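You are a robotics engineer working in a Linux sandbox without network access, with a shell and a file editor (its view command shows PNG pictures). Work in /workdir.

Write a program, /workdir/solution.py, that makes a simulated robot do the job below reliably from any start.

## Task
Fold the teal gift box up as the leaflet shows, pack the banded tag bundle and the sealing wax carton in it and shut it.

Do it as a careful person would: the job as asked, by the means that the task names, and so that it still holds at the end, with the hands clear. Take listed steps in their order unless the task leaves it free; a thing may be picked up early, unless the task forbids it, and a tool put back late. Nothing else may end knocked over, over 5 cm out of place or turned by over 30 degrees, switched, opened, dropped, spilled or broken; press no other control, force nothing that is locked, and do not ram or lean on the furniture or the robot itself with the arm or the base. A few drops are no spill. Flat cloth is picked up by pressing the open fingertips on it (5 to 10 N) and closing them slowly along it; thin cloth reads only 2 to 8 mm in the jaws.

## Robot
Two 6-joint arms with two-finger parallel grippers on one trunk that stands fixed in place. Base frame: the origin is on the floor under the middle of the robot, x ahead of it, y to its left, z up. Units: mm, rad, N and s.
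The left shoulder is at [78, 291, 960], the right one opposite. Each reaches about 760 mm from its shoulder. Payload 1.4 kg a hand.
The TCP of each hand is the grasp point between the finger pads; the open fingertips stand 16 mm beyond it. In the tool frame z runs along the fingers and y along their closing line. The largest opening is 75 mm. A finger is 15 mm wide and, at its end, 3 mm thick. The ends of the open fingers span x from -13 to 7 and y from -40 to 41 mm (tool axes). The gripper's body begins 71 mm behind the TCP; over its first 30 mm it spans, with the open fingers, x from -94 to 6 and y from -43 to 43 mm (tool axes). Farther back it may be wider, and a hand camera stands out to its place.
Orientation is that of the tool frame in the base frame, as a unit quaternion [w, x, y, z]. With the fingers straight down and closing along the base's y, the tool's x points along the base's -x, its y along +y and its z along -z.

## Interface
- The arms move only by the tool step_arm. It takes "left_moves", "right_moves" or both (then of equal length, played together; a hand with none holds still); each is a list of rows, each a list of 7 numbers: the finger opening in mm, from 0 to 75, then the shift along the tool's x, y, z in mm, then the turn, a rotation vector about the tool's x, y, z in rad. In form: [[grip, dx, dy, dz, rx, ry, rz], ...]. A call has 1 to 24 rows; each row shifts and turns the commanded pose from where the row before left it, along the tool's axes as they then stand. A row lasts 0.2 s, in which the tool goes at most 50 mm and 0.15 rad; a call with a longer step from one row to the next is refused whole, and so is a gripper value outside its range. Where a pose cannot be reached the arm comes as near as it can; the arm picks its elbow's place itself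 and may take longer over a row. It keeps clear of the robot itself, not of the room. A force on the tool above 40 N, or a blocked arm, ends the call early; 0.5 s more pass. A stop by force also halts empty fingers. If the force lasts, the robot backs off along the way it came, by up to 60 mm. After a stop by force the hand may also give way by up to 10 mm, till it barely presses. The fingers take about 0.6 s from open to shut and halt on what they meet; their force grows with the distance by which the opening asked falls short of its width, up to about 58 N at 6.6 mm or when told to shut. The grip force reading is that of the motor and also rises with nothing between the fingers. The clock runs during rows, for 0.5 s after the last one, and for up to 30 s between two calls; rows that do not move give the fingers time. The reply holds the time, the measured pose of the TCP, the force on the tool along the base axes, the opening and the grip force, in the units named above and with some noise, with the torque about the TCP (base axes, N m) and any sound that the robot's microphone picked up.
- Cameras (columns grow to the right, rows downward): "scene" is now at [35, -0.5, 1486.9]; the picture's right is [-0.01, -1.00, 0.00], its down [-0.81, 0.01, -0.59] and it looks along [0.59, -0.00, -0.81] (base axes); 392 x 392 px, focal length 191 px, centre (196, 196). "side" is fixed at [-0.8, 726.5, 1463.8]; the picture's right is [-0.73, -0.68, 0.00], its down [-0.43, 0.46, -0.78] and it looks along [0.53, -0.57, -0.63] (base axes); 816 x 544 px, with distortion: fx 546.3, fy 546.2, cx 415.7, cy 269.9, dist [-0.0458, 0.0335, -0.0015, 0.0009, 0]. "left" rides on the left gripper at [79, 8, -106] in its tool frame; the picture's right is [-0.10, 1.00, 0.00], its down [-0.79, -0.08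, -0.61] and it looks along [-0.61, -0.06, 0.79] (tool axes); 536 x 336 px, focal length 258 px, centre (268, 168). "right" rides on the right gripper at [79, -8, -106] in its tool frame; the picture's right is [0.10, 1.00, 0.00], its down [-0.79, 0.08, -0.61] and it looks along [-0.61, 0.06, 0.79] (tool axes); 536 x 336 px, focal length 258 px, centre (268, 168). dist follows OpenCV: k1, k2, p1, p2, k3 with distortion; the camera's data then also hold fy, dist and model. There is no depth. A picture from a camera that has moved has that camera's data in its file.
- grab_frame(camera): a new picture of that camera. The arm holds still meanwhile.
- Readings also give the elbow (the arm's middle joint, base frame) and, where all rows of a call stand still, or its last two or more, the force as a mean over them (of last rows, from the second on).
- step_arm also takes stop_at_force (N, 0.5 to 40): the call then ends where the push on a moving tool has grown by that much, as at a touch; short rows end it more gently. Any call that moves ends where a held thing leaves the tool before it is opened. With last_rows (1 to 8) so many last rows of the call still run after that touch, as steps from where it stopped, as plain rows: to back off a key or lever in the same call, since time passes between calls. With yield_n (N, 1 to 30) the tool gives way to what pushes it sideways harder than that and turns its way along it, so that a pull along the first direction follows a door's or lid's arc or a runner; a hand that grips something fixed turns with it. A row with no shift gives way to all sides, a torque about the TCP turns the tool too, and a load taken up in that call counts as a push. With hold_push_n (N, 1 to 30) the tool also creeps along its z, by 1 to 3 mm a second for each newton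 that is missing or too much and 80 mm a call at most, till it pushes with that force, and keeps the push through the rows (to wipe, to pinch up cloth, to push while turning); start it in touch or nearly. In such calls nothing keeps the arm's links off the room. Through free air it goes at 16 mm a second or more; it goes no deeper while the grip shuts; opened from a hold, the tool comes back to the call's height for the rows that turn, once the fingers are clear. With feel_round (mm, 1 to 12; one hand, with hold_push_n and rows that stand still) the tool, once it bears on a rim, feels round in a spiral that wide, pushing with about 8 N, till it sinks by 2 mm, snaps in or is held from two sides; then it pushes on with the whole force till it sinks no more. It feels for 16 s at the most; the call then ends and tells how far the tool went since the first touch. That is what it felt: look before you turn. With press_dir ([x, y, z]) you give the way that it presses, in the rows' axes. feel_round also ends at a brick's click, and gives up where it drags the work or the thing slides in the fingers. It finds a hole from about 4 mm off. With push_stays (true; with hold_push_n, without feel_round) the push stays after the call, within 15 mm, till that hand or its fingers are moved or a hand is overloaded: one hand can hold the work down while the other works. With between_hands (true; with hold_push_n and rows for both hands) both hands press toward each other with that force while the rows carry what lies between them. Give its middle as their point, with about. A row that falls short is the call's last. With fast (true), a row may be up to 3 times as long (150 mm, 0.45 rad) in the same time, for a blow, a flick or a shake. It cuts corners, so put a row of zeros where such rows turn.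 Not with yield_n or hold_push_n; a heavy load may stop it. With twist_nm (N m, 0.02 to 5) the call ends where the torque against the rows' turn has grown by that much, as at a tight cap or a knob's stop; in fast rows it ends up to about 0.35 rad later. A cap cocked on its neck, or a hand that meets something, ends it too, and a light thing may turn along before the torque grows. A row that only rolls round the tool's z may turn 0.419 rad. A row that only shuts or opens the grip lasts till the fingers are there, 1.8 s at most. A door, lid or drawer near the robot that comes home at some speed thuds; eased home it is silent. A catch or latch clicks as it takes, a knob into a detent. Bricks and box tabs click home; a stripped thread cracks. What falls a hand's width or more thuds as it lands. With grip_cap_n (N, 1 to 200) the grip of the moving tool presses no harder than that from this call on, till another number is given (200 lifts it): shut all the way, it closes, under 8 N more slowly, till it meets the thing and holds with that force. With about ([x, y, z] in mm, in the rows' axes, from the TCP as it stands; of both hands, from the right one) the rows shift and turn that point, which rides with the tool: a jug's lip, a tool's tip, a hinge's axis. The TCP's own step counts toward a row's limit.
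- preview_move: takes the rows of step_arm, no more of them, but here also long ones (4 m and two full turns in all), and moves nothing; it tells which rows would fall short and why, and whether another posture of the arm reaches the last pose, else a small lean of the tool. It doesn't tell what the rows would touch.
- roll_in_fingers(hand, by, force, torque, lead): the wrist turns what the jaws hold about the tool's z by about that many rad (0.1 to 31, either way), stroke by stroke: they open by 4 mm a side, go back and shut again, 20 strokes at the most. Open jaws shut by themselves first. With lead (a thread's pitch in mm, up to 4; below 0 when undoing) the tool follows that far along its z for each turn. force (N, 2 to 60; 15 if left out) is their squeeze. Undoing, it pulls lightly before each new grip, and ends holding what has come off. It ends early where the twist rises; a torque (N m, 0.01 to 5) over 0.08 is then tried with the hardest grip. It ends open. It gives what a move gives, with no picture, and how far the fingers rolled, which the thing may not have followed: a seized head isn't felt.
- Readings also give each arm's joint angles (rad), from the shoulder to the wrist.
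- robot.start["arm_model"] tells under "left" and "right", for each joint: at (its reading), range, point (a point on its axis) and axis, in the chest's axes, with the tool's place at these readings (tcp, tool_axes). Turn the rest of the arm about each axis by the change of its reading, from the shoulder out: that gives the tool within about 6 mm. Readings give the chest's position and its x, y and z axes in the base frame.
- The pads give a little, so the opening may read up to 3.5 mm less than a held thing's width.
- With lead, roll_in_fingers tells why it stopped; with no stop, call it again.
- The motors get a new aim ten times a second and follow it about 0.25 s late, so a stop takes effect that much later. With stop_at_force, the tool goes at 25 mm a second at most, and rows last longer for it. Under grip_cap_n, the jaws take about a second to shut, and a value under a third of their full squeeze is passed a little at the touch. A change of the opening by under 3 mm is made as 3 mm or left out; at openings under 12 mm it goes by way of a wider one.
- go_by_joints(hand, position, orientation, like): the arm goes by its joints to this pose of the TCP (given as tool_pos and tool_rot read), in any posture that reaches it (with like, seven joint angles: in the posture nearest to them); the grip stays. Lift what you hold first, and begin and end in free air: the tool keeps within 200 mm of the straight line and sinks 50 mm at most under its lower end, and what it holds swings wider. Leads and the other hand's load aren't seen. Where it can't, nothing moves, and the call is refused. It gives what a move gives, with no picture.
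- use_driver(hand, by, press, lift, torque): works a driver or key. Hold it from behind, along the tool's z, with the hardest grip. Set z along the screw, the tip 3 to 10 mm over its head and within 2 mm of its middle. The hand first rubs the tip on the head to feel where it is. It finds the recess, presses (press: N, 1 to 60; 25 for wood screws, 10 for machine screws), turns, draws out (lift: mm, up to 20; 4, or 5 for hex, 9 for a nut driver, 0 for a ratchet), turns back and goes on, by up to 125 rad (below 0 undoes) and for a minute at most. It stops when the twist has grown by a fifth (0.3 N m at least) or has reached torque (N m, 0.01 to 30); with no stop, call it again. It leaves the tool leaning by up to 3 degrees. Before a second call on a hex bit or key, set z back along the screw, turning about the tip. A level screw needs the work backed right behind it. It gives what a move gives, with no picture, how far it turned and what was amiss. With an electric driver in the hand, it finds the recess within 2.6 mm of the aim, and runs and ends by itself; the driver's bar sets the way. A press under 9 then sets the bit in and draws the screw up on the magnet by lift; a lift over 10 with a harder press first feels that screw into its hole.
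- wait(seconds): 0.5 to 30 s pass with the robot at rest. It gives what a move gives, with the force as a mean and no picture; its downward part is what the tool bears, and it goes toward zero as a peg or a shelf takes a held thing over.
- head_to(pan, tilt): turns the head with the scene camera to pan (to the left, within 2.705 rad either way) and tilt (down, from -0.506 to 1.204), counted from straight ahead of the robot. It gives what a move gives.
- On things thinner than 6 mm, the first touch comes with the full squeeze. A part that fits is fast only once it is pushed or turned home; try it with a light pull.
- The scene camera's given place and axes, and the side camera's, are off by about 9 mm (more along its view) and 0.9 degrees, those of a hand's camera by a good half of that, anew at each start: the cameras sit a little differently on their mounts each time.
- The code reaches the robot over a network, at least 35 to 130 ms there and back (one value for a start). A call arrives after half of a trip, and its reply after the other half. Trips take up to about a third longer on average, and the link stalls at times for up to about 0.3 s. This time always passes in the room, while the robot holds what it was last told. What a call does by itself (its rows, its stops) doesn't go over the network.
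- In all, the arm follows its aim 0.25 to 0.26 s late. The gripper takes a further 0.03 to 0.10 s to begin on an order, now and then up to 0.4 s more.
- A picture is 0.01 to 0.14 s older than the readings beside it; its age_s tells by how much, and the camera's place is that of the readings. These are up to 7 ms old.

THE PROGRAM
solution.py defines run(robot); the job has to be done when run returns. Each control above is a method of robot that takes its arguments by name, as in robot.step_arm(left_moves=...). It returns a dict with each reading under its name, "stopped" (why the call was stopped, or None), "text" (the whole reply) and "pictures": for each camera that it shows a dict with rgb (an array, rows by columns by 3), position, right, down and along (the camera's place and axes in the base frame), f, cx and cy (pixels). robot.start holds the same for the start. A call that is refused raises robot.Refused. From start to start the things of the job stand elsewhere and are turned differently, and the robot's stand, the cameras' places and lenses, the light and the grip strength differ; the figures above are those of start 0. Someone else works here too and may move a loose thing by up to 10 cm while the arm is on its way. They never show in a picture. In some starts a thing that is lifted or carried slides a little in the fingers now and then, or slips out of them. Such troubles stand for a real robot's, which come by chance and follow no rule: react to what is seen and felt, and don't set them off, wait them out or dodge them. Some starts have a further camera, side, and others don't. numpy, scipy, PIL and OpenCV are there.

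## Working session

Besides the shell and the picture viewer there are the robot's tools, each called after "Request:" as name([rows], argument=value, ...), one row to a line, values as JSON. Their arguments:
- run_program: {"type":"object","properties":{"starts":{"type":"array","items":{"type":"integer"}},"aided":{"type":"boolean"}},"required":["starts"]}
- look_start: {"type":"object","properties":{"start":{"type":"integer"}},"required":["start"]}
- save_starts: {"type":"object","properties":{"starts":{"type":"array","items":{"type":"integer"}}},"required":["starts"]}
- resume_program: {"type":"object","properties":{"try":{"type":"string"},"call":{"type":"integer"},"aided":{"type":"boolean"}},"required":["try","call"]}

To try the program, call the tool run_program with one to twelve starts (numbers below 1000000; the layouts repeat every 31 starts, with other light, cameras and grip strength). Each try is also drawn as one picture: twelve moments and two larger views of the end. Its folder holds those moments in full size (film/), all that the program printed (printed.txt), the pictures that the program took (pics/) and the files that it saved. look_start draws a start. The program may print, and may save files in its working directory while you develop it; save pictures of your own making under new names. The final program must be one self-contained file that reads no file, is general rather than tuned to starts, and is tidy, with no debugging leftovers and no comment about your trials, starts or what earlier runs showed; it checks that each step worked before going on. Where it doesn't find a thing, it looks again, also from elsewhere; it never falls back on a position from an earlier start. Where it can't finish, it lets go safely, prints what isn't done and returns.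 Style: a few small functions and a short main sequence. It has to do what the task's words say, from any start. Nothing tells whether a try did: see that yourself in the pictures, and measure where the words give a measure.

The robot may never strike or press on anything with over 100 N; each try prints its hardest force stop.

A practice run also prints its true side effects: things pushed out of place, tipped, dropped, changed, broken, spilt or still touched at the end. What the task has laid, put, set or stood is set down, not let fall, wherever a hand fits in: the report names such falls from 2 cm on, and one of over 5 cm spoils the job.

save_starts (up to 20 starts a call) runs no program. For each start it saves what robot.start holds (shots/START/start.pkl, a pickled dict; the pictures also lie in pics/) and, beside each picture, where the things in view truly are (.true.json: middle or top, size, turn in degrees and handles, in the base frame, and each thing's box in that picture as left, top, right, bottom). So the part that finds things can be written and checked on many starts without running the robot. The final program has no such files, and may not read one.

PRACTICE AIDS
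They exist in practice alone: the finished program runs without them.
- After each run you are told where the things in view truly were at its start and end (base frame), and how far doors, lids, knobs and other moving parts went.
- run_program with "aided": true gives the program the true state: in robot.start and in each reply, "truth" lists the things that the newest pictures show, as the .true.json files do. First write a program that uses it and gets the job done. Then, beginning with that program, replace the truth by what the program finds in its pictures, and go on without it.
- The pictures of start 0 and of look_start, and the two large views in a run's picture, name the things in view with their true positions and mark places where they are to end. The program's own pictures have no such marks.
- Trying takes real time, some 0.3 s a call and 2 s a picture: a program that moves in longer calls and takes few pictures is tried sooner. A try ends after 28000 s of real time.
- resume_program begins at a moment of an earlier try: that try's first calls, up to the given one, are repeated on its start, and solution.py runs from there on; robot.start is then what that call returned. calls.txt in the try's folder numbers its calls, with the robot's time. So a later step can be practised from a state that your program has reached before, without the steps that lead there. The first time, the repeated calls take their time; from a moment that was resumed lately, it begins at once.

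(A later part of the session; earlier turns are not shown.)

```bash
cd /workdir; cat src/d_move.py src/k_main.py; cat dev/p2.py dev/b.sh
```

```text
# ---------------------------------------------------------------- moving

APART = 45          # mm that the arms keep between them


class Aim:
    """A point of the tool at a place, with the tool's axes, its opening and the force it pushes with.

    `pace` is in mm a row. `grip` is the opening to ask for where the jaws are to press on something.
    """

    def __init__(self, place, axes, opening, point=FINGERTIPS, push=(0, 0, 0), pace=40, grip=None):
        self.place, self.axes, self.opening, self.grip = vec(*place), axes, opening, grip
        self.point, self.push, self.pace = vec(*point), vec(*push), pace

    def tool(self):
        return pose(self.place - self.axes @ self.point, self.axes)

    def order(self):
        return self.opening if self.grip is None else self.grip

    def balls(self, coarse=False):
        return moved(self.tool(), hand_balls(round(self.opening), coarse))

    def but(self, **changes):
        return Aim(**{**vars(self), **changes})

    def shifted(self, *by):
        return self.but(place=self.place + by)

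    def eased(self, *by):
        """The same without a push, and perhaps shifted."""
        return self.but(place=self.place + (by or 0), push=(0, 0, 0), pace=30)

    def seen_from(self, frame):
        return self.but(place=apply(frame, self.place), axes=frame[:3, :3] @ self.axes, push=frame[:3, :3] @ self.push)


def still(aim, rows):
    """Keeps an aim up for some rows, stirring a little against the joints' friction."""
    return [aim.shifted(0, 0, .3 * (i % 2)) for i in range(rows)]


def landing(aim):
    """Comes down on a spot without a push, which would lead the soft arm astray in the air, and presses only then."""
    touch = aim.eased(0, 0, -3).but(pace=5)
    return [aim.eased(0, 0, 9), touch, touch.shifted(0, 0, -.3), aim.but(push=aim.push * min(1, 5 / norm(aim.push))), aim]


class Arm:
    """Turns wanted joint angles into rows, allowing for the joints' friction and give."""

    def __init__(self, hand):
        self.hand, self.slack, self.bias = hand, np.zeros(6), np.zeros(6)

    def read(self, reply):
        w, *axis = vec(*reply[self.hand + '_tool_rot'])
        turn = 2 * np.arctan2(norm(axis), w) * vec(*axis) / max(norm(axis), 1e-9)
        self.measured = pose(reply[self.hand + '_tool_pos'], rot(turn))
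        self.q, self.width = backward(self.hand, self.measured), reply[self.hand + '_gripper_width']

    def start_afresh(self, lost=True):
        """After a stop the robot's commanded pose is known only roughly, till the next rest in free air."""
        self.wanted, self.command, self.push, self.lost = self.q, self.measured, np.zeros(3), lost

    def bearable(self, q, point, push):
        """As much of a push as the arm can keep up between calls without counting as blocked."""
        lead = forward(self.hand, pushing(self.hand, q, point, push)) - forward(self.hand, q)
        return push * min(1, 82 / max(norm(lead[:3, 3]), 1))

    def command_for(self, q, point, push):
        self.slack = np.clip(self.slack + (q - self.wanted) / .002, -1, 1)
        self.wanted, self.push = q, push
        return forward(self.hand, pushing(self.hand, q, point, push) + STICTION * self.slack + self.bias)

    def rows_needed(self, command, speed):
        D = inv(self.command) @ command
        return int(max(norm(D[:3, 3]) / 49, norm(rotvec(D[:3, :3])) / .148) / speed) + 1

    def rows_to(self, command, count):
        rows = []
        for left in range(count, 0, -1):
            D = inv(self.command) @ command
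            row = np.r_[np.round(D[:3, 3] / left, 1), np.round(rotvec(D[:3, :3]) / left, 3)]
            self.command = self.command @ nudge(row)
            rows.append([float(self.opening), *map(float, row)])
        return rows


class Rig:
    """The robot, with what is known of it and of the box."""

    def __init__(self, robot):
        self.robot, self.arms, self.heard, self.table = robot, {h: Arm(h) for h in HANDS}, '', None
        pictures = robot.start['pictures']
        self.take(robot.start)
        for arm in self.arms.values():
            arm.start_afresh(False)
            arm.opening = 75
        self.given_mounts = {h: inv(self.arms[h].measured) @ camera_pose(pictures[h]) for h in HANDS}
        self.belief = Belief({h: find_mount(pictures[h], h) for h in HANDS})

    def take(self, reply):
        self.reply = reply
        for arm in self.arms.values():
            arm.read(reply)

    def tool(self, hand):
        return self.belief.tool(hand, self.arms[hand].q)

    def aimed(self, hand):
        return self.belief.tool(hand, self.arms[hand].wanted)

    def send(self, rows, options):
        """Runs rows; tells whether all were done."""
        total = len(next(iter(rows.values())))
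        for i in range(0, total, 24):
            self.take(self.robot.step_arm(**{h + '_moves': r[i:i + 24] for h, r in rows.items()}, **options))
            self.heard += str(self.reply.get('heard') or '')
            short = [h for h in rows if self.reply['stopped'] or any(key.startswith(h + ' hand') for key in self.reply)]
            if short:
                for h in short if i + 24 >= total else rows:
                    self.arms[h].start_afresh()
                return False
        return True

    def play(self, path, **options):
        """Runs a list of {hand: (joints, opening, point, push)}; tells whether all of it was done."""
        rows = {h: [] for h in path[0]}
        for i, moment in enumerate(path):
            pause, commands = i == len(path) - 1 or max(map(len, rows.values())) > 20, {}
            for h, (q, opening, point, push) in moment.items():
                arm = self.arms[h]
                arm.opening = np.clip(opening, 0, 75)
                commands[h] = arm.command_for(q, point, arm.bearable(q, point, push) if pause else push)
            count = max(self.arms[h].rows_needed(commands[h], 2 if options.get('fast') else 1) for h in rows)
            rows = {h: rows[h] + self.arms[h].rows_to(commands[h], count) for h in rows}
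            if pause:
                if not self.send(rows, options):
                    return False
                rows = {h: [] for h in rows}
        return True

    def go(self, ways, frame=None, **options):
        """Takes each hand straight through its list of aims, both in step. Aims are in the box's frame unless another is given."""
        frame = self.belief.box() if frame is None else frame
        now, path = {h: (self.aimed(h), self.arms[h].push) for h in ways}, []
        for aims in zip(*ways.values()):
            legs, count = {}, 1
            for h, aim in zip(ways, aims):
                aim, (T, push) = aim.seen_from(frame), now[h]
                start, turn = apply(T, aim.point), rotvec(aim.axes @ T[:3, :3].T)
                count = max(count, norm(aim.place - start) / aim.pace, norm(aim.tool()[:3, 3] - T[:3, 3]) / 40,
                            norm(turn) / min(.12, aim.pace / 250), norm(aim.push - push) / 6)
                legs[h], now[h] = (aim, start, T[:3, :3], turn, push), (aim.tool(), aim.push)
            for t in np.linspace(0, 1, int(np.ceil(count - 1e-3)) + 1)[1:]:
                path.append({h: (self.belief.joints(h, aim.but(place=start + t * (aim.place - start), axes=rot(t * turn) @ R).tool()),
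                                 aim.order(), aim.point, push + t * (aim.push - push))
                             for h, (aim, start, R, turn, push) in legs.items()})
        return self.play(path, **options)

    def outer_share(self, hand, aim):
        """What share of a downward push is borne by the finger that does not hold the aim's point."""
        across = turned(self.tool(hand), -2 * aim.point * (0, 1, 0)) / 1000
        force, torque = (vec(*self.reply[hand + key]) for key in ('_wrist_force', '_wrist_torque'))
        full = np.cross(across, (0, 0, max(force[2], 10)))
        return .5 + torque @ full / (full @ full)

    def off_aim(self, hand, aim):
        """By how much the hand's point lies beyond an aim, in the box's frame."""
        return apply(inv(self.belief.box()) @ self.tool(hand), aim.point) - aim.place

    def touched(self, hand, height):
        """Takes in that a fingertip rests on something so high above the table."""
        arm = self.arms[hand]
        corners = [(x, side * (arm.width / 2 + thick), TIP) for x in (-8, 7) for side in (-1, 1) for thick in (0, 3)]

        def lowest(x):
            return apply(self.belief.tool(hand, arm.q, x), corners)[:, 2].min() - TABLE
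        if abs(lowest(self.belief.x) - height) < 12:
            self.belief.learn(lowest, height, 1)

    def settle(self, hand):
        """Learns from a rest in free air by how much the arm misses its aim."""
        arm = self.arms[hand]
        if arm.lost or abs(arm.wanted - arm.q).max() > .025:
            arm.wanted, arm.command, arm.lost = arm.q, arm.measured @ inv(forward(hand, arm.wanted)) @ arm.command, False
        arm.bias = np.clip(arm.bias + .5 * (arm.wanted - arm.q), -.012, .012)

    def reachable_above(self, hand, T, height):
        """Joint angles with the fingertips above those of T, leant outward as far as the wrist needs."""
        tips = apply(T, FINGERTIPS)
        tips[2] = max(tips[2], TABLE + height)
        out = tips - SHOULDER[hand]
        heading, best = np.degrees(np.arctan2(out[1], out[0])), None
        for lean in (*range(0, 61, 5), *range(-5, -31, -5)):
            q = self.belief.joints(hand, Aim(tips, leaning(lean, heading) @ T[:3, :3], 0).tool())
            if best is None or joint_room(q) > joint_room(best):
                best = q
            if joint_room(q) > .06:
                break
        return best

    def between(self, hand, start, goal):
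        """Joint angles from one posture to another, never lower than the line between both ends."""
        ends = [apply(forward(hand, q), FINGERTIPS) for q in (start, goal)]
        way = []
        for t in np.linspace(0, 1, int(max(abs(goal - start).max() / .2, norm(ends[1] - ends[0]) / 50)) + 2)[1:]:
            q = start + t * (goal - start)
            T = forward(hand, q)
            sunk = (1 - t) * ends[0][2] + t * ends[1][2] - apply(T, FINGERTIPS)[2]
            higher = backward(hand, pose((0, 0, sunk)) @ T)
            way.append(higher if sunk > 1 and joint_room(higher) > .02 else q)
        return way

    def commanded_balls(self, hand):
        arm = self.arms[hand]
        return arm_balls(hand, backward(hand, arm.command), arm.opening)

    def route(self, hand, goal, opening):
        """A way to those joint angles that keeps clear of the robot, the other arm and the box."""
        start, other = self.arms[hand].wanted, self.commanded_balls(OTHER[hand])
        frames, to_box, best = panel_frames(self.belief.angles()), inv(self.belief.box()), (-np.inf, None)

        def room(q):
            balls, own = arm_balls(hand, q, opening), moved(to_box @ self.belief.tool(hand, q), hand_balls(round(opening), True))
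            return min(body_room(hand, balls), gap(balls, other) - APART, box_gap(own, frames) - 8)

        def aside(q, swing, up):
            return self.reachable_above(hand, pose((0, 0, up)) @ self.belief.tool(hand, q - vec(swing, 0, 0, 0, 0, 0)), 0)

        enough = min(room(start), room(goal), 0) - 1
        for swing, up in ((0, 0), (.25, 0), (0, 80), (.5, 40), (.25, 150), (.8, 100), (.5, 220)):
            stops = [start, aside(start, swing, up), aside(goal, swing, up), goal] if swing or up else [start, goal]
            way = [q for a, b in zip(stops, stops[1:]) for q in self.between(hand, a, b)]
            least = min(map(room, way))
            if least > best[0] and min(map(joint_room, way)) > -.02:
                best = (least, way)
            if best[0] > enough:
                break
        return best[1] or [goal]

    def rise(self, hand, height):
        """Lifts a hand straight up if its fingertips are lower than that."""
        if apply(self.aimed(hand), FINGERTIPS)[2] < TABLE + height - 3:
            T = self.belief.tool(hand, self.reachable_above(hand, self.aimed(hand), height))
            self.go({hand: [Aim(apply(T, FINGERTIPS), T[:3, :3], self.arms[hand].opening)]}, pose())

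    def travel(self, hand, aim, height=80, frame=None, gently=False):
        """Takes a hand over the top of the box to rest above an aim."""
        frame = self.belief.box() if frame is None else frame
        goal = self.reachable_above(hand, frame @ aim.tool(), height)
        self.belief.new_posture(hand)
        for _ in range(3):
            self.rise(hand, min(height, 80))
            way = self.route(hand, goal, aim.opening)
            if self.play([{hand: (q, aim.order(), FINGERTIPS, np.zeros(3))} for q in way + way[-1:]], fast=not gently):
                return self.settle(hand)
            self.rise(hand, 130)
        raise Trouble(f'the {hand} arm cannot get through')

    def park(self, *hands):
        for h in hands:
            out = 50 if h == LEFT else -35
            aim = Aim(SHOULDER[h] + (290 * cos(out), 290 * sin(out), -20), hand_axes(90 + out, 20, out), 75)
            if norm(self.aimed(h)[:3, 3] - aim.tool()[:3, 3]) > 30:
                self.travel(h, aim, 190, pose())

    def picture(self, camera):
        picture = dict(self.robot.grab_frame(camera=camera)['pictures'][camera], name=camera)
        if camera in HANDS:
            picture['joints'] = backward(camera, camera_pose(picture) @ inv(self.given_mounts[camera]))
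        picture['arms'] = {h: (arm.q, arm.width) for h, arm in self.arms.items()}
        return self.prepared(picture)

    def prepared(self, picture):
        """Adds to a picture how teal each pixel is, with nan where the robot's own arms may be."""
        hidden, to_camera = np.zeros(picture['rgb'].shape[:2], np.uint8), inv(self.belief.camera(picture))
        for h, (q, width) in picture['arms'].items():
            balls = moved(to_camera @ self.belief.tool(h, q) @ inv(forward(h, q)), arm_balls(h, q, width, False))
            for ball in balls[balls[:, 2] > 50 + balls[:, 3]]:
                radius = (ball[3] + (1.5 if h == picture['name'] else 8)) * picture['f'] * norm(ball[:3]) / ball[2] ** 2
                cv2.circle(hidden, tuple(int(v) for v in project(picture, ball[:3])), int(radius) + 1, 1, -1)
        if picture['name'] in HANDS:
            hidden[int(project(picture, apply(inv(self.belief.mounts[picture['name']]), (8, 0, -63)))[1]):] = 1
        else:
            platform = apply(to_camera, [(x, y, 860) for x, y in ((160, 416), (160, -416), (0, -416), (0, 416))])
            cv2.fillConvexPoly(hidden, project(picture, platform).astype(np.int32), 1)
        picture['teal'], picture['blue'] = tealness(picture['rgb'])
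        picture['teal'][hidden > 0] = np.nan
        return picture

    def look(self, camera, picture=None):
        """Updates the belief from one picture; tells whether the box was seen as believed."""
        return self.belief.see(picture or self.picture(camera), min(apply(self.tool(h), FINGERTIPS)[2] for h in HANDS) > TABLE + 45)


# ---------------------------------------------------------------- the job

# Where each hand hovers to learn its own errors from the flat blank: u, v, height, roll.
VIEWS = {RIGHT: [(-40, -130, 110, 0), (30, -120, 70, 55), (-80, -90, 65, -55)],
         LEFT: [(-20, 60, 110, 0), (0, 210, 80, -50), (0, -60, 70, 50), (50, 20, 65, -65)]}


def view_move(rig, hand, u, v, height, roll):
    heading = bearing(rig, hand, u, v)

    def build(lean, nearer):
        return dict(above=[Aim((u - nearer * cos(heading), v - nearer * sin(heading), height), hand_axes(heading + 90 + roll, lean, heading), 75)])
    return Move(rig, hand, build, lean=(range(0, 46, 5), .001), nearer=((0, -40, 40, 80, 120), .0004))


def survey(rig):
    rig.table = Table(rig, search(rig, (450, 170, 5), (190, 210, 54)))
    for hand, views in VIEWS.items():
        for view in views:
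            view_move(rig, hand, *view).begin()
        rig.park(hand)
    picture = rig.picture('scene')
    rig.table = Table(rig, picture if rig.look('scene', picture) else search(rig, rig.belief.place.copy(), (112, 112, 36)))


def fold_sides(rig):
    first, second = sorted(SIDES.values(), key=lambda name: -fold_move(rig, name).fitness(rig.belief.place[None])[0])
    fold(rig, first, lambda: [fold_move(rig, second)])
    fold(rig, second, lambda: [*front_moves(rig), fold_move(rig, 'top')])
    fold(rig, first)


def fold_front(rig):
    ears = [name for name in CREASES if name.endswith(' ear')]
    make_room(rig, [ear_move(rig, name) for name in ears], lambda: [*front_moves(rig), fold_move(rig, 'top')], .03)
    fold_ears(rig, ears, lambda: [*front_moves(rig), fold_move(rig, 'top')])
    fold(rig, 'top', lambda: front_moves(rig))
    lock_front(rig)


def fold_lid(rig):
    names = ['flap', 'far wing', 'near wing', 'far wing']
    for i, name in enumerate(names):
        fold(rig, name, lambda: [fold_move(rig, later) for later in names[i + 1:3]])


def pack_box(rig):
    pack(rig, lambda: lid_moves(rig))


def shut_box(rig):
    fold_lid(rig)
    fold_ears(rig, ['far back ear', 'near back ear'])
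    make_room(rig, [lift_move(rig), *lid_moves(rig)], enough=.05)
    shut(rig)


def withdraw(rig):
    """Eases off, opens the jaws and takes both hands away."""
    for hand in HANDS:
        T = rig.tool(hand)
        here = Aim(apply(T, FINGERTIPS), T[:3, :3], min(rig.arms[hand].width + 15, 75))
        rig.go({hand: [here, here]}, pose(), grip_cap_n=200)
        rig.rise(hand, 110)
    rig.park(*HANDS)


STEPS = [('find the blank', survey), ('fold up the sides', fold_sides), ('fold in the ears and lock the front wall', fold_front),
         ("fold up the lid's wings and flap", fold_lid), ('pack the tag bundle and the wax carton', pack_box), ('shut the box', shut_box)]


def run(robot):
    rig = Rig(robot)
    for done, (_, step) in enumerate(STEPS):
        try:
            step(rig)
        except Exception as trouble:
            print(f'Stopped: {trouble}. Not done:', '; '.join(name for name, _ in STEPS[done:]) + '.')
            break
    else:
        print('The box is folded, packed and shut.')
    with suppress(Exception):
        withdraw(rig)
LIMIT=1150
STATES={9:'/workdir/runs/051_start9/state402.pkl'}
def relock(g): expect_all(g,LOCKED,1); g.belief.fixed=tuple(LOCKED)
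def plan(): return [relock,shut_box] if STATE else [survey,fold_sides,fold_front,fold_lid,pack_box,shut_box]
#!/bin/bash
cd /workdir; cat src/[a-y]_*.py dev/devrig.py "$@" > solution.py; python3 -m py_compile solution.py && echo built
```

```bash
cd /workdir; cat dev/devrig.py; cat src/j_shut.py
```

```text
import os, pickle, time, traceback
def fmt(v,n=0): return '['+' '.join(f'{x:.{n}f}' for x in v)+']'
SHORT={'left side':'near','right side':'far','front wall':'front','wall top':'top','inner wall':'inner','back wall':'back','lid':'lid','lid flap':'flap',
 'left front ear':'near front ear','right front ear':'far front ear','left back ear':'near back ear','right back ear':'far back ear','left lid wing':'near wing','right lid wing':'far wing'}
ABB={n:(''.join(w[0] for w in n.split()) if ' ' in n else n) for n in CREASES}
START=int(os.getcwd().split('start')[-1].split('_')[0]) if 'start' in os.getcwd() else -1
LINES=[]
def log(*a): LINES.append(' '.join(map(str,a))); open('log.txt','a').write(LINES[-1]+'\n')
def draw(belief,c,k=1):
    im=cv2.resize(c['rgb'][...,::-1],None,fx=k,fy=k,interpolation=cv2.INTER_CUBIC); T=inv(belief.camera(c))@belief.box()
    for n,F in panel_frames(belief.angles()).items():
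        Q=apply(T@F,raised(PANELS[n][3]))
        for a,b in zip(Q,np.roll(Q,1,0)):
            if min(a[2],b[2])>10: cv2.line(im,*[tuple(int(v) for v in np.clip(((project(c,x)+.5)*k-.5)*16,-1e6,1e6)) for x in(a,b)],(0,0,255),1,cv2.LINE_AA,4)
    return im
class Spy:
    def __init__(s,robot): s.r=robot; s.n=0; s.truth={}; s.start=robot.start; s.Refused=robot.Refused; s.log=[]; s.fresh=set(); s.t=0; s.note(robot.start); s.shown={}
    def note(s,r):
        s.fresh=set()
        for t in r.get('truth') or []: n=t['name'].replace('teal gift box ',''); s.truth[SHORT.get(n,n)]=t; s.fresh.add(SHORT.get(n,n))
        s.t=r.get('time',s.t)
    def __getattr__(s,name):
        def call(**kw):
            if s.t>LIMIT: raise TimeoutError
            r=getattr(s.r,name)(**kw); s.n+=1; s.note(r)
            s.log.append((s.n,name,kw,{k:v for k,v in r.items() if k not in('pictures','text','truth')},s.angles()))
            for k,v in r.items():
                if (k in('stopped','heard') or k.startswith(('left hand','right hand'))) and v: log(f'   !{s.n} {k[:22]}: {str(v)[:80]}')
            return r
        return call
    def angles(s): return {n:t['now'] for n,t in s.truth.items() if 'now' in t}
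    def place(s): t=s.truth['teal gift box']; return vec(*t['centre'][:2],t['yaw'])
    def changes(s):
        new={n:a for n,a in s.angles().items() if abs(a-s.shown.get(n,0))>1.5}; s.shown.update(new); out=[f'{ABB[n]}={a:.0f}' for n,a in new.items()]
        for n,t in s.truth.items():
            if 'centre' in t and 'now' not in t and 'yaw' in t and n not in CREASES:
                p=vec(*t['centre'],t['yaw'])
                if n not in s.shown: s.shown[n]=p
                elif (abs(p-s.shown[n])>(3,3,30 if 'box' in n else 3,1.5)).any(): s.shown[n]=p; out.append(n.split()[-1]+fmt(p[[0,1,3]] if 'box' in n else p))
        return ' '.join(out)
def say(g,*a): log(g.robot.n,f'{g.robot.t:.0f}s',*a,g.robot.changes())
def wrap(owner,name):
    def deco(f):
        old=owner[name] if isinstance(owner,dict) else getattr(owner,name); new=lambda *a,**k: f(old,*a,**k)
        owner.__setitem__(name,new) if isinstance(owner,dict) else setattr(owner,name,new)
    return deco
def mark(g,name=''):
    d=dict(rig={k:v for k,v in vars(g).items() if k not in('robot','arms','belief','table')},n=g.robot.n,truth=g.robot.truth,arms={h:vars(a) for h,a in g.arms.items()},belief=vars(g.belief),table=g.table and vars(g.table))
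    pickle.dump(d,open(f'state{g.robot.n}.pkl','wb')); say(g,'MARK',name)
def revive(robot,state):
    d=pickle.load(open(state,'rb')); g=Rig.__new__(Rig); g.__dict__.update(d['rig']); g.robot=robot; robot.n=d['n']; robot.truth={**d['truth'],**robot.truth}
    g.arms={h:Arm(h) for h in HANDS}; g.belief=Belief(d['belief']['mounts']); g.belief.__dict__.update(d['belief']); g.table=Table.__new__(Table); g.table.__dict__.update(d['table'])
    for h in HANDS: g.arms[h].__dict__.update(d['arms'][h])
    return g
FITS=[]; SNAP=True; LIMIT=900
def snap(g,name):
    cam='side' if 'side' in g.robot.start['pictures'] else 'scene'
    p=g.robot.grab_frame(camera=cam)['pictures'][cam]
    if 'rgb' not in p or 'position' not in p: return
    c=apply(inv(camera_pose(p)),apply(g.belief.box(),(0,20,30))); x,y=project(p,c); k=p['f']/c[2]; s=420/(460*k)
    cv2.imwrite(f'd{g.robot.n:03d}_{name}.jpg',cv2.warpAffine(p['rgb'][...,::-1],np.array([[s,0,210-s*x],[0,s,170-s*y]]),(420,320),flags=cv2.INTER_CUBIC))
@wrap(Fit,'solve')
def _(old,s):
    r=old(s); FITS.append(s.agreement(r[0])); return r
@wrap(Fit,'surprises')
def _(old,s,z,*a):
    r=old(s,z,*a)
    if r: log('   SURPRISE',{ABB[k]:v for k,v in r.items()})
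    return r
@wrap(Rig,'look')
def _(old,g,camera,picture=None):
    picture=picture or g.picture(camera); b=g.belief
    pickle.dump(dict(picture={k:v for k,v in picture.items() if k not in('teal','blue')},belief=vars(b),truth=g.robot.truth,fresh=g.robot.fresh),open(f'look{g.robot.n:03d}.pkl','wb'))
    tip=lambda: apply(inv(b.box())@g.tool(camera),FINGERTIPS) if camera in HANDS else b.place.copy()
    before=tip(); ok=old(g,camera,picture); t=g.robot.angles(); a=b.angles()
    wrong=' '.join(f'{ABB[n]}:{a[n]:.0f}/{t[n]:.0f}' for n in t if abs(a[n]-t[n])>4 and n in g.robot.fresh)
    e=b.place-g.robot.place() if 'teal gift box' in g.robot.fresh else np.zeros(3)
    say(g,f'look {camera[0]} {FITS[-1][0]:.0f}/{FITS[-1][1]}{"" if ok else " BAD"} d{fmt(tip()-before)}',('E'+fmt(e))*int((abs(e)>(5,5,2)).any()),wrong and 'W '+wrong,'|')
    cv2.imwrite(f'fit{g.robot.n:03d}.jpg',draw(b,picture)); return ok
@wrap(Move,'do')
def _(old,m,*stages,**kw):
    r=old(m,*stages,**kw); g=m.rig; h=m.hand
    if SNAP and stages[-1] not in('above','free','grip','land','level','last','near','out',0,2,4) and m.build.__qualname__[:5] not in('press','pinch','fold_'): snap(g,h[0]+'_'+str(stages[-1]))
    if stages[-1] not in('above','free') or len(stages)>1:
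        held=m.holder and hasattr(m.holder,'landed') and kw.get('brace')
        say(g,' ',h[0],'+'.join(map(str,stages)),f'e{fmt(g.off_aim(h,m.aims[stages[-1]][-1]))} g{g.arms[h].width:.0f}/{g.reply[h+"_gripper_force"]:.0f}',
            f'o{g.outer_share(h,m.aims["level"][0]):.2f}' if stages[-1] in('land','level') and 'level' in m.aims else f'F{norm(m.aims["last"][-1].push):.1f}' if stages[-1]=='last' else '',
            'h'+fmt(g.off_aim(m.holder.hand,m.holder.aims['hold'][-1])-m.holder.landed) if held else '')
    return r
@wrap(Move,'settle_on')
def _(old,m,n):
    old(m,n); log('  >',m.build.__qualname__.split('.')[0],m.hand[0],*[f'{k[:2]}{v}' for k,v in m.option.items()],f's{m.scores(m.rig.belief.place[None])[0,n]:.2f} c{m.costs[n]:.2f} pair{getattr(m,"score",0):.2f}')
@wrap(globals(),'shift_box')
def _(old,g,mover,goal):
    say(g,'SHIFT',fmt(g.belief.place),'->',fmt(goal)); old(g,mover,goal)
@wrap(Item,'locate')
def _(old,s,g,picture,middle,reach,*a):
    r=old(s,g,picture,middle,reach,*a)
    if reach[2]<90:
        t=g.robot.truth.get(s.name); say(g,'locate',s.name.split()[-1],picture['name'][0],f'{r[0]:.2f}',fmt(r[1]),t and 'true'+fmt([*t['centre'],t['yaw']]))
        pickle.dump(dict(picture={k:v for k,v in picture.items() if k not in('teal','blue')},belief=vars(g.belief),truth=g.robot.truth,args=(s.name,middle,reach,*a)),open(f'item{g.robot.n:03d}.pkl','wb'))
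    return r
@wrap(Rig,'play')
def _(old,g,path,**kw):
    for h in path[0]:
        m=min(joint_room(p[h][0]) for p in path)
        if m<-.005: log('   UNREACHABLE',h,round(m,2),fmt(min((p[h][0] for p in path),key=joint_room),2))
    return old(g,path,**kw)
for _n in ('survey','fold','fold_ears','raise_front','roll_over','lock_front','pack','lift_lid','lower_lid','shut'):
    @wrap(globals(),_n)
    def _(old,g,*a,_n=_n,**k):
        log('==',_n,*[x for x in a if isinstance(x,str)]); r=old(g,*a,**k); mark(g,_n); return r
STATE=None; STATES={}
def plan(): return [survey,fold_sides,fold_front,fold_lid,pack_box,shut_box]
def run(robot):
    global STATE
    STATE=STATE or (robot.start['time']>1 and STATES[START]); t=time.time(); robot=Spy(robot); g=revive(robot,STATE) if STATE else Rig(robot)
    try:
        for step in plan():
            try: step(g)
            except Trouble as e: say(g,'TROUBLE',e); print('TROUBLE',e); withdraw(g); break
        else: withdraw(g)
    except Exception: log(traceback.format_exc()); print(LINES[-1][-300:])
    finally: pickle.dump(robot.log,open('log.pkl','wb')); print('real',round(time.time()-t),'sim',round(robot.t))


# ---------------------------------------------------------------- the lid

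def lid_frames(rig, back, lid, **others):
    return panel_frames({**rig.belief.angles(), 'back': back, 'lid': lid, **others})


def slope(rig):
    """How far the lid is from lying flat on the box."""
    return 180 - rig.belief.angles()['back'] - rig.belief.angles()['lid']


def lift_move(rig):
    """The jaws take the flap and swing the lid up, and with it the back wall, whose crease is the softer; a side wall is held down."""
    def build(pitch, flip):
        at, angles = across((0, 0), 90, 0, pitch, flip), rig.belief.angles()

        def on_flap(back, width, radius=14, grip=None):
            lid = angles['lid'] + max(back - angles['back'], 0) / 6
            _, v, z = apply(lid_frames(rig, back, lid)['flap'], (0, 300.6 + radius, 0))
            return at(v, z, min(back + lid + angles['flap'] - 90, 25), width, pace=30, grip=grip)
        rest, swing = angles['back'], [on_flap(back, 3, grip=0) for back in (12, 26, 40, 56) if back > angles['back'] + 5]
        return dict(above=[on_flap(rest, 36, 75)], down=[on_flap(rest, 36)], grip=still(on_flap(rest, 3, grip=0), 5), swing=swing + still(swing[-1], 11),
                    free=[on_flap(40, 3, grip=0), on_flap(20, 3, grip=0), on_flap(20, 40), on_flap(20, 40), on_flap(20, 40, 75)])
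    return Move(rig, LEFT, build, ('flap', 'lid'), {'swing': {'back': 56, 'lid': 9}, 'free': {'back': 20}},
                pinch_move(rig, RIGHT, 12, ((20, 0, -20, 40), .0002)), pitch=PITCHES, flip=FLIPS)


def lift_lid(rig):
    """Creases the back wall, so that the lid stands far enough off the table for a finger to get under it."""
    for _ in range(4):
        if 180 - slope(rig) > 8:
            return
        make_room(rig, [lift_move(rig)], lambda: lid_moves(rig), 0)
        move = lift_move(rig)
        move.begin()
        move.do('above', 'down', grip_cap_n=200)
        move.do('grip', grip_cap_n=25)
        if rig.arms[LEFT].width < 8.5:
            move.do('swing', 'free', brace=.01) or move.let_go()
        else:
            rig.go({LEFT: move.aims['down'] * 2 + move.aims['above']})
        move.holder.let_go()
        rig.belief.expect('back', 17, 8)
        rig.belief.loosen(('lid', 'flap'), 4)
        sight(rig, LEFT, 5, 2.5)
    raise Trouble("the back wall's crease does not stay folded")


def on_lid(rig, axes, back, lid, reach, force=0, pace=15):
    """A shut fingertip on the lid's outer face, `reach` beyond its crease."""
    aim, _ = touching(lid_frames(rig, back, lid), 'lid', (0, 137.6 + reach), axes, drop=np.clip((65 - back - lid) * .6, 0, 22))
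    return aim.but(push=force * vec(0, -sin(back + lid), cos(back + lid)), pace=pace)


def sweep_move(rig):
    """A finger slips under the lid and pushes it up till the back wall stands, then folds it over.
    Once the lid's crease has given, the finger has to push close to it, or the wings would catch on the ears."""
    def build(pitch, flip):
        def at(back, lid, reach, tilt, force, pace=15, down=0):
            aim = on_lid(rig, hand_axes(90 + 180 * flip, tilt, -90, pitch * (1 - 2 * flip)), back, lid, reach, force, pace)
            return aim.but(push=aim.push - (0, 0, down))
        back, lid = max(rig.belief.angles()['back'], 8), rig.belief.angles()['lid']
        steps = [(28, 135, 0), (48, 110, .5), (68, 75, 1.5), (90, 46, 3)] if lid < 14 else [(48, 18, 2), (68, 16, 3), (90, 16, 4)]
        swing = [at(rise, lid + rise / 11, reach, 48, force, 20) for rise, reach, force in steps if rise > min(back + 5, 80)]
        first = at(back, lid, 140 if lid < 14 else 22, 48, 0, 25)
        fold = [at(90, 20, 44, 48, 6, 8, 3), at(90, 38, 42, 45, 4.5, 8, 1.5)] if lid < 14 else []
        return dict(above=[first.eased(0, 40, 25)], near=[first.eased(0, 25, 0), first], swing=swing + still(swing[-1], 5),
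                    enter=fold + [at(90, 56, 40, 35, 4, 6)], hold=[at(88, 60, 40, 28, 0, 6).but(push=(0, -.5, -4.5))],
                    down=[at(88, lid, 40, 28, 0, 6).but(push=(0, -1, -force)) for lid, force in ((72, 6), (80, 7), (83, 8), (90, 8))],
                    out=[at(70, 50, 40, 40, 0), at(50, 45, 30, 48, 0), at(50, 45, 30, 48, 0).eased(0, 50, 40)])
    folds = {'swing': {'back': 90, 'lid': 10}, **dict.fromkeys(('enter', 'hold'), {'back': 90, 'lid': 56}), 'down': {'back': 90, 'lid': 90}}
    return Move(rig, LEFT, build, ('back', 'lid', 'flap'), folds, backstop(rig), pitch=(range(-45, 46, 15), .002), flip=FLIPS)


def backstop(rig):
    """Two open fingertips stand against the front wall."""
    def build(flip, lean, toward):
        aim, _ = touching(panel_frames(rig.belief.angles()), 'front', (0, -117), hand_axes(180 * flip, lean, 90 + toward), 66)
        return dict(above=[aim.eased(0, -16, 50)], down=[aim.eased(0, -14, 0)], hold=[aim.shifted(0, -1, 0).but(pace=8)],
                    free=[aim.eased(0, -22, 4), aim.eased(0, -50, 70)])
    return Move(rig, RIGHT, build, FRONT, flip=FLIPS, lean=((45, 52), 0), toward=((0, -15, 15, -30, 30), .003))


def tuck_move(rig, start=None):
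    """A shut fingertip bends the flap in and guides it down behind the front wall; then it presses the lid home."""
    def build(flip, pitch, toward):
        axes, rest, high = hand_axes(90 + 180 * flip, 52, 90 + toward, pitch), rig.belief.angles()['flap'], start or np.clip(slope(rig), 20, 45)

        def at(rise, flap):
            aim, back = touching(lid_frames(rig, 89, 91 - rise, flap=flap), 'flap', (0, 326.6), axes)
            hinge = vec(0, 86.6, 52.4) - aim.place
            return aim.but(push=hinge / norm(hinge) * 3 * max(flap - rest, 0) / 26, pace=8), back
        first, back = at(high, rest)
        down = [at(20, 105)[0], at(12, 101)[0]]
        home = Aim((0, -50, 58), axes, 0, push=(0, 0, -8), pace=8)
        bend = [at(high - i, flap)[0] for i, flap in enumerate((85, 97, 106), 1)]
        return dict(above=[first.eased(*45 * back)], push=[first.eased(*10 * back), first, *bend[:-1]], bent=bend[-1:],
                    down=down + [down[1].eased(0, -10, 2)], over=[down[1].eased(0, -25, 40)], home=[home.eased(0, 0, 30), *landing(home), *still(home, 4)],
                    free=[home.eased(), home.eased(0, -60, 75)])
    folds = {stage: {'back': 89, 'lid': lid} for stage, lid in (('above', 58), ('push', 60), ('bent', 60), ('down', 80), ('over', 85), ('home', 90), ('free', 90))}
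    return Move(rig, RIGHT, build, ('lid', 'flap'), folds, flip=FLIPS, pitch=((0, -15, 15), .002), toward=((0, -15, 15, -30, 30), .002))


def lid_moves(rig):
    return [sweep_move(rig), tuck_move(rig, 32)]


def lower_lid(rig, sweep):
    """Swings the lid over till it stands a little open under the left finger; tells whether it got there."""
    sweep.begin()
    done = all(sweep.do(*stages, brace=.7) and sweep.lag(stages[-1]) < 20 for stages in (('above', 'near', 'swing'), ('enter', 'hold')))
    if not done:
        sweep.do('out')
    sweep.holder.let_go()
    rig.belief.expect('back', *(88, 4) if done else (45, 15))
    rig.belief.expect('lid', *(57, 10) if done else (20, 20))
    return done


def tuck_in(rig, sweep):
    tuck = tuck_move(rig)
    tuck.choose()
    tuck.come()
    for _ in range(5):
        tuck.rebuild()
        tuck.do('above')
        rig.belief.unsettle(4, 2)
        if not (rig.look(RIGHT) or rig.look('scene')) or 22 < slope(rig) < 40:
            break
        hold = sweep.aims['hold'][-1]
        sweep.aims['hold'] = still(hold.but(push=hold.push - (0, 0, np.clip(.09 * (slope(rig) - 31), -1.5, 1.5))), 3)
        sweep.do('hold')
        rig.belief.expect('lid', rig.belief.angles()['lid'] + .5 * (slope(rig) - 31), 8)
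    tuck.rebuild()
    tuck.holder, sweep.landed = sweep, rig.off_aim(LEFT, sweep.aims['hold'][-1])
    tuck.do('above', 'push', brace=.5)
    more = tuck.insist('bent', 3, .5)
    down = [aim.but(push=aim.push + more * aim.push.any()) for aim in tuck.aims['down']]
    rig.go({LEFT: sweep.aims['down'][:3], RIGHT: down})
    sweep.aims['hold'] = sweep.aims['down'][3:]
    tuck.do('over', 'home', brace=.01)
    last = sweep.aims['hold'][-1]
    rig.go({LEFT: [last.eased(), last.eased(0, 50, 85)], RIGHT: tuck.aims['free']})


def shut(rig):
    for _ in range(5):
        lift_lid(rig)
        make_room(rig, lid_moves(rig), enough=.02)
        sweep = sweep_move(rig)
        if lower_lid(rig, sweep):
            tuck_in(rig, sweep)
            rig.take(rig.robot.wait(seconds=2))
            expect_all(rig, {'near wing': 92, 'far wing': 92, 'flap': 90}, 4)
            rig.belief.expect('back', 85, 7)
            rig.belief.expect('lid', 78, 15)
        search(rig, rig.belief.place.copy(), (42, 42, 12))
        if slope(rig) < 8:
            return
        rig.belief.expect('flap', 68, 8)
        rig.look('scene')
    raise Trouble('the lid does not stay shut')
```

```bash
cd /workdir/runs; for s in 23 25 27 21 14 6 1 3 7 8 10 11; do echo "--- $s"; awk '/== fold top/{p=1} /== lock_front/{p=0} p' 052_start$s/log.txt | grep -v "^  >" | grep -E "fold|look" | cut -c1-150 | grep -E "top=|inner=|top:|inner:|fold\+" ; done
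```

```text
--- 23
259 501s   l fold+free e[-2 3 -3] g75/0   far=80
260 501s look l 51/61 d[4 2 0] E[-9 -5 -1] W top:5/0 far:74/80 | 
264 513s   l fold+free e[-2 2 -3] g75/0   inner=16 top=5
265 513s look l 55/60 d[-0 1 -0] E[-8 -6 -1] W inner:9/16 top:13/5 | 
269 524s   l fold+free e[-3 4 -2] g75/0   inner=40
270 524s look l 60/65 d[-1 1 -0] E[-7 -6 -1] W inner:29/40 top:16/6 | 
274 536s   l fold+free e[-4 2 -6] g75/0   inner=40 top=32
282 551s   l fold+more+free e[-2 6 -72] g60/0   inner=56 top=47
284 552s look l 74/98 d[-0 -6 -0] E[-4 -6 -1]  | inner=51 top=44 box[493 168 -22]
--- 25
257 487s   l fold+free e[-1 1 -1] g75/0   top=6 inner=6 ffe=63 box[423 181 -5]
262 499s   l fold+free e[-2 2 -0] g75/0   top=8 inner=18 ffe=55 box[423 186 -5]
267 511s   l fold+free e[-2 1 -1] g75/0   inner=40
268 511s look l 63/68 d[0 1 -0] E[8 1 0] W top:21/10 inner:29/40 ffe:68/55 | 
272 523s   l fold+free e[-1 1 -1] g75/0   top=10 ffe=61
273 523s look l 75/80 d[-0 -3 -0] E[9 -1 0] W top:27/10 inner:34/48 | 
276 536s   l fold+more+free e[-2 2 -4] g75/0   inner=85 ffe=69 box[423 190 -5]
277 536s look l 62/95 d[-1 -8 0] E[11 6 0] W top:42/11 inner:47/85 ffe:64/69 | 
--- 27
212 413s   l fold+free e[2 3 -0] g75/0   top=8 ffe=75 far=65 box[444 210 -3]
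217 425s   l fold+free e[2 2 -0] g75/0   top=16 inner=2 box[445 226 -2]
218 425s look l 59/62 d[-4 -16 -0] E[-4 -15 -1] W inner:7/2 ffe:72/76 far:37/66 | 
222 437s   l fold+free e[2 3 0] g75/0   top=23 ffe=78 far=67 box[447 243 0]
223 437s look l 62/66 d[-7 -17 -0] E[-3 -15 -2] W inner:9/2 ffe:72/78 far:37/67 | 
227 448s   l fold+free e[1 3 -1] g75/0   inner=28 box[449 260 2]
228 448s look l 61/65 d[-8 -16 -0] E[-2 -16 -2] W top:37/24 inner:17/28 ffe:72/79 far:37/66 | 
231 461s   l fold+more+free e[-1 3 -3] g75/0   top=29 inner=32 ffe=75 far=81 box[458 268 2]
232 461s look l 65/69 d[-9 -9 -0] E[-2 -15 -2] W top:46/29 inner:16/32 | 
235 476s   l fold+more+free e[0 3 -3] g75/0   top=53 inner=37 ffe=79
--- 21
180 371s   l fold+free e[3 2 -1] g75/0   top=14 box[420 140 -1]
181 371s look l 61/62 d[2 -9 -0]  W inner:7/0 top:9/14 | 
185 382s   l fold+free e[4 2 -1] g74/0   top=21 box[420 148 -2]
186 382s look l 63/64 d[1 -8 -0]  W inner:8/0 top:15/21 | 
190 386s look l 70/73 d[2 1 -1]  W inner:5/0 | 
194 398s   l fold+free e[3 1 -1] g75/0   top=26 ffe=70 box[419 159 -2]
195 398s look l 67/71 d[2 -10 -0]  W inner:8/1 top:22/26 | 
199 410s   l fold+free e[1 1 -1] g75/0   inner=3 top=53
202 418s   l fold+more+free e[1 2 -80] g16/0   top=98 ffe=62 far=78 box[422 166 -3]
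204 419s look l 61/102 d[-3 -6 -0] E[-0 -16 0] W inner:42/1 top:47/70 ffe:72/59 | inner=1 top=70 ffe=59 box[423 178 -3]
--- 14
203 405s   l fold+free e[2 3 -0] g75/0   inner=15 top=5 box[451 119 -9]
208 416s   l fold+free e[0 3 -0] g75/0   inner=38
213 429s   l fold+free e[1 3 0] g75/0   inner=38 top=38
221 445s   l fold+more+free e[1 -3 5] g74/0   inner=46 top=48 box[451 123 -10]
222 445s look l 79/98 d[0 -2 -0] E[-13 4 1] W inner:52/46 top:42/48 | 
--- 6
222 430s   l fold+free e[1 2 0] g75/0   far=69 ffe=76 box[375 186 -20]
228 443s   l fold+free e[1 1 1] g75/0   far=67 top=4 inner=14 ffe=78 box[381 195 -18]
229 443s look l 59/61 d[-7 -11 -0] E[-10 1 0] W top:9/4 ffe:71/78 | 
234 456s   l fold+free e[0 2 -1] g75/0   top=6 inner=32 ffe=80 box[387 204 -16]
235 456s look l 60/64 d[-7 -9 -0] E[-10 0 -0] W top:17/6 inner:22/32 ffe:71/80 | 
238 465s   l fold+free e[6 0 -74] g53/0   far=71 inner=46 ffe=106 box[398 221 -14]
240 467s look l 35/79 BAD d[0 0 0] E[-24 -32 -1] W top:32/3 inner:32/43 ffe:71/80 | top=3 inner=43 ffe=80 box[401 236 -15]
241 467s look l 57/60 d[-9 -35 -0] E[-10 1 1] W top:21/3 inner:26/43 ffe:71/80 | 
245 473s look l 61/65 d[-1 -1 -0] E[-10 2 1] W top:19/3 inner:28/43 ffe:71/80 | 
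248 486s   l fold+more+free e[-2 -1 -0] g75/0   far=82 top=6 inner=68 box[418 241 -18]
249 486s look l 57/75 d[1 -9 -0] E[-15 3 0] W front:8/0 far:72/82 inner:63/68 ffe:71/80 | 
252 500s   l fold+more+free e[-1 -0 -0] g75/0   inner=86
253 500s look l 63/98 d[0 1 -0] E[-14 3 -0] W front:8/0 far:74/81 top:26/6 inner:59/86 ffe:72/80 | 
--- 1
190 385s   l fold+free e[-2 4 2] g75/0   inner=2 top=12 box[403 128 -4]
191 385s look l 64/66 d[4 -4 -0] E[11 -6 -0] W inner:7/2 | 
195 396s   l fold+free e[-1 3 2] g75/0   top=22 box[403 135 -4]
196 396s look l 65/67 d[1 -6 -0] E[11 -6 -1] W inner:8/3 | 
204 412s   l fold+free e[-1 3 1] g75/0   top=38
209 424s   l fold+free e[-2 2 0] g75/0   inner=5 top=57
213 437s   l fold+more+free e[-2 3 -1] g75/0   near=80 top=88
214 437s look l 77/80 d[-1 1 -0] E[11 -5 -1] W inner:41/6 top:57/88 | 
--- 3
179 362s   l fold+free e[-3 5 -1] g75/0   top=6 ffe=79 box[437 195 -13]
180 362s look l 61/64 d[4 -2 -0] E[-5 4 1] W inner:4/-0 ffe:71/79 | 
184 373s   l fold+free e[-2 4 -1] g75/0   far=70 top=15 box[440 210 -12]
185 373s look l 60/64 d[-4 -15 -0]  W inner:7/1 ffe:71/79 | 
189 385s   l fold+free e[-2 4 -0] g75/0   top=24 box[446 226 -10]
190 385s look l 61/65 d[-5 -16 -0] E[-5 4 1] W inner:8/2 ffe:71/79 | 
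194 397s   l fold+free e[-3 5 0] g75/0   top=46 box[453 240 -9]
198 409s   l fold+more+free e[-4 5 -2] g75/0   top=80
199 409s look l 77/87 d[-3 -1 -0] E[-4 6 0] W top:66/80 inner:23/8 | 
--- 7
168 319s   l fold+free e[2 3 1] g75/0   top=13 box[426 137 -5]
169 319s look l 55/58 d[5 -10 -0] E[-19 1 0] W top:8/13 inner:7/1 | 
173 331s   l fold+free e[2 3 0] g75/0   top=19 far=77 ffe=63 box[427 151 -5]
174 331s look l 50/53 d[1 -13 0] E[-19 -0 0] W top:15/19 inner:8/1 ffe:70/63 | 
178 342s   l fold+free e[1 3 1] g75/0   top=27 box[427 164 -6]
179 342s look l 50/56 d[2 -13 -0] E[-19 -0 1] W inner:9/2 ffe:70/63 | 
182 352s   l fold+free e[-3 0 -82] g17/1   front=4 top=86 inner=21
184 354s look l 60/63 d[-3 -9 -0] E[-17 -1 0] W top:48/42 | front=-0 top=42 inner=9 box[428 173 -5]
188 357s look l 68/72 d[-3 -1 -1] E[-16 0 0] W top:50/42 inner:2/9 | 
191 369s   l fold+more+free e[1 -1 -1] g75/0   top=71 far=75 ffe=68
192 369s look l 62/75 d[1 -5 -0] E[-16 4 0] W top:44/71 inner:35/9 | 
195 382s   l fold+more+free e[1 -0 -2] g75/0   top=82
196 382s look l 74/89 d[0 -0 0] E[-16 3 0] W top:64/82 inner:28/10 | 
--- 8
160 328s   l fold+free e[1 1 0] g75/0   inner=12 top=5
165 339s   l fold+free e[1 0 2] g75/0   inner=27 box[435 138 -11]
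166 339s look l 66/69 d[2 -11 -0]  W inner:21/27 top:13/6 | 
170 343s look l 71/75 d[1 1 -0]  W inner:21/27 top:12/6 | 
174 355s   l fold+free e[-0 1 1] g75/0   inner=47
175 355s look l 69/74 d[2 -1 -0] E[-5 -3 -0] W inner:35/47 top:25/12 | 
178 368s   l fold+more+free e[-2 2 -3] g75/0   inner=85
179 368s look l 75/81 d[-2 -0 -0]  W inner:41/85 top:56/13 | 
--- 10
163 343s   l fold+free e[2 4 -0] g74/0   top=6 inner=8 box[426 141 -5]
172 359s   l fold+free e[-1 2 1] g75/0   top=8 inner=17 ffe=66 box[426 151 -6]
178 372s   l fold+free e[1 3 -1] g75/0   top=6 inner=28 ffe=55 box[430 165 -6]
183 384s   l fold+free e[-0 1 -0] g75/0   inner=46 box[432 181 -7]
184 384s look l 53/57 d[1 -15 0] E[-11 -2 1] W top:24/9 inner:33/46 ffe:71/55 | 
186 393s   l fold+more+free e[-3 7 -79] g17/1   inner=102 ffe=69 box[433 186 -7]
188 394s look l 67/86 d[-4 -13 -0] E[-10 -5 0] W top:80/10 inner:4/72 ffe:72/65 | inner=72 ffe=65 box[434 197 -6]
192 401s look l 70/101 d[-2 -3 -0] E[-8 -3 0] W nfe:76/72 top:79/10 inner:5/72 ffe:72/65 | 
195 414s   l fold+more+free e[0 -3 -2] g75/0   inner=84 ffe=69
196 414s look l 82/95 d[1 -4 -0] E[-10 -0 0] W nfe:76/72 top:33/10 inner:61/84 | 
--- 11
226 434s   l fold+free e[2 2 1] g74/0   top=5 far=63 ffe=77 box[390 247 -4]
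227 434s look l 58/66 d[-9 -7 -0] E[2 7 2] W top:-2/5 inner:7/-1 far:72/63 ffe:71/77 | 
231 445s   l fold+free e[0 2 2] g75/0   top=14 box[392 262 -2]
232 445s look l 57/64 d[-6 -14 -0] E[2 6 1] W top:5/14 inner:11/1 far:71/64 ffe:71/77 | 
236 457s   l fold+free e[1 2 3] g75/0   top=20 inner=2 box[394 280 0]
237 457s look l 57/62 d[-7 -18 -0] E[0 6 2] W top:13/20 inner:12/2 far:70/64 ffe:71/78 | 
241 468s   l fold+free e[2 1 2] g75/0   top=28 ffe=79 box[395 298 2]
242 468s look l 58/64 d[-6 -17 -0] E[-1 6 1] W top:22/28 inner:11/3 far:69/64 ffe:71/79 | 
246 480s   l fold+free e[2 0 4] g75/0   top=47 inner=7 fbe=84 box[397 313 4]
249 488s   l fold+more+free e[-9 13 -74] g16/0   top=102 inner=9 far=78 box[402 319 5]
251 490s look l 14/98 BAD d[0 0 0] E[-8 -11 -1] W top:45/71 inner:45/7 far:69/78 ffe:71/79 | top=71 inner=7 box[404 330 6]
252 490s look l 60/81 d[-11 -20 -0] E[-5 9 2] W top:59/71 inner:19/7 far:73/78 ffe:71/79 | 
256 495s look l 81/90 d[-2 -1 -0] E[-4 10 2] W top:62/71 inner:15/7 | 
259 508s   l fold+more+free e[1 -0 2] g75/0   top=84
260 508s look l 89/101 d[-1 1 0] E[-2 10 1] W top:68/84 inner:24/7 | 
```

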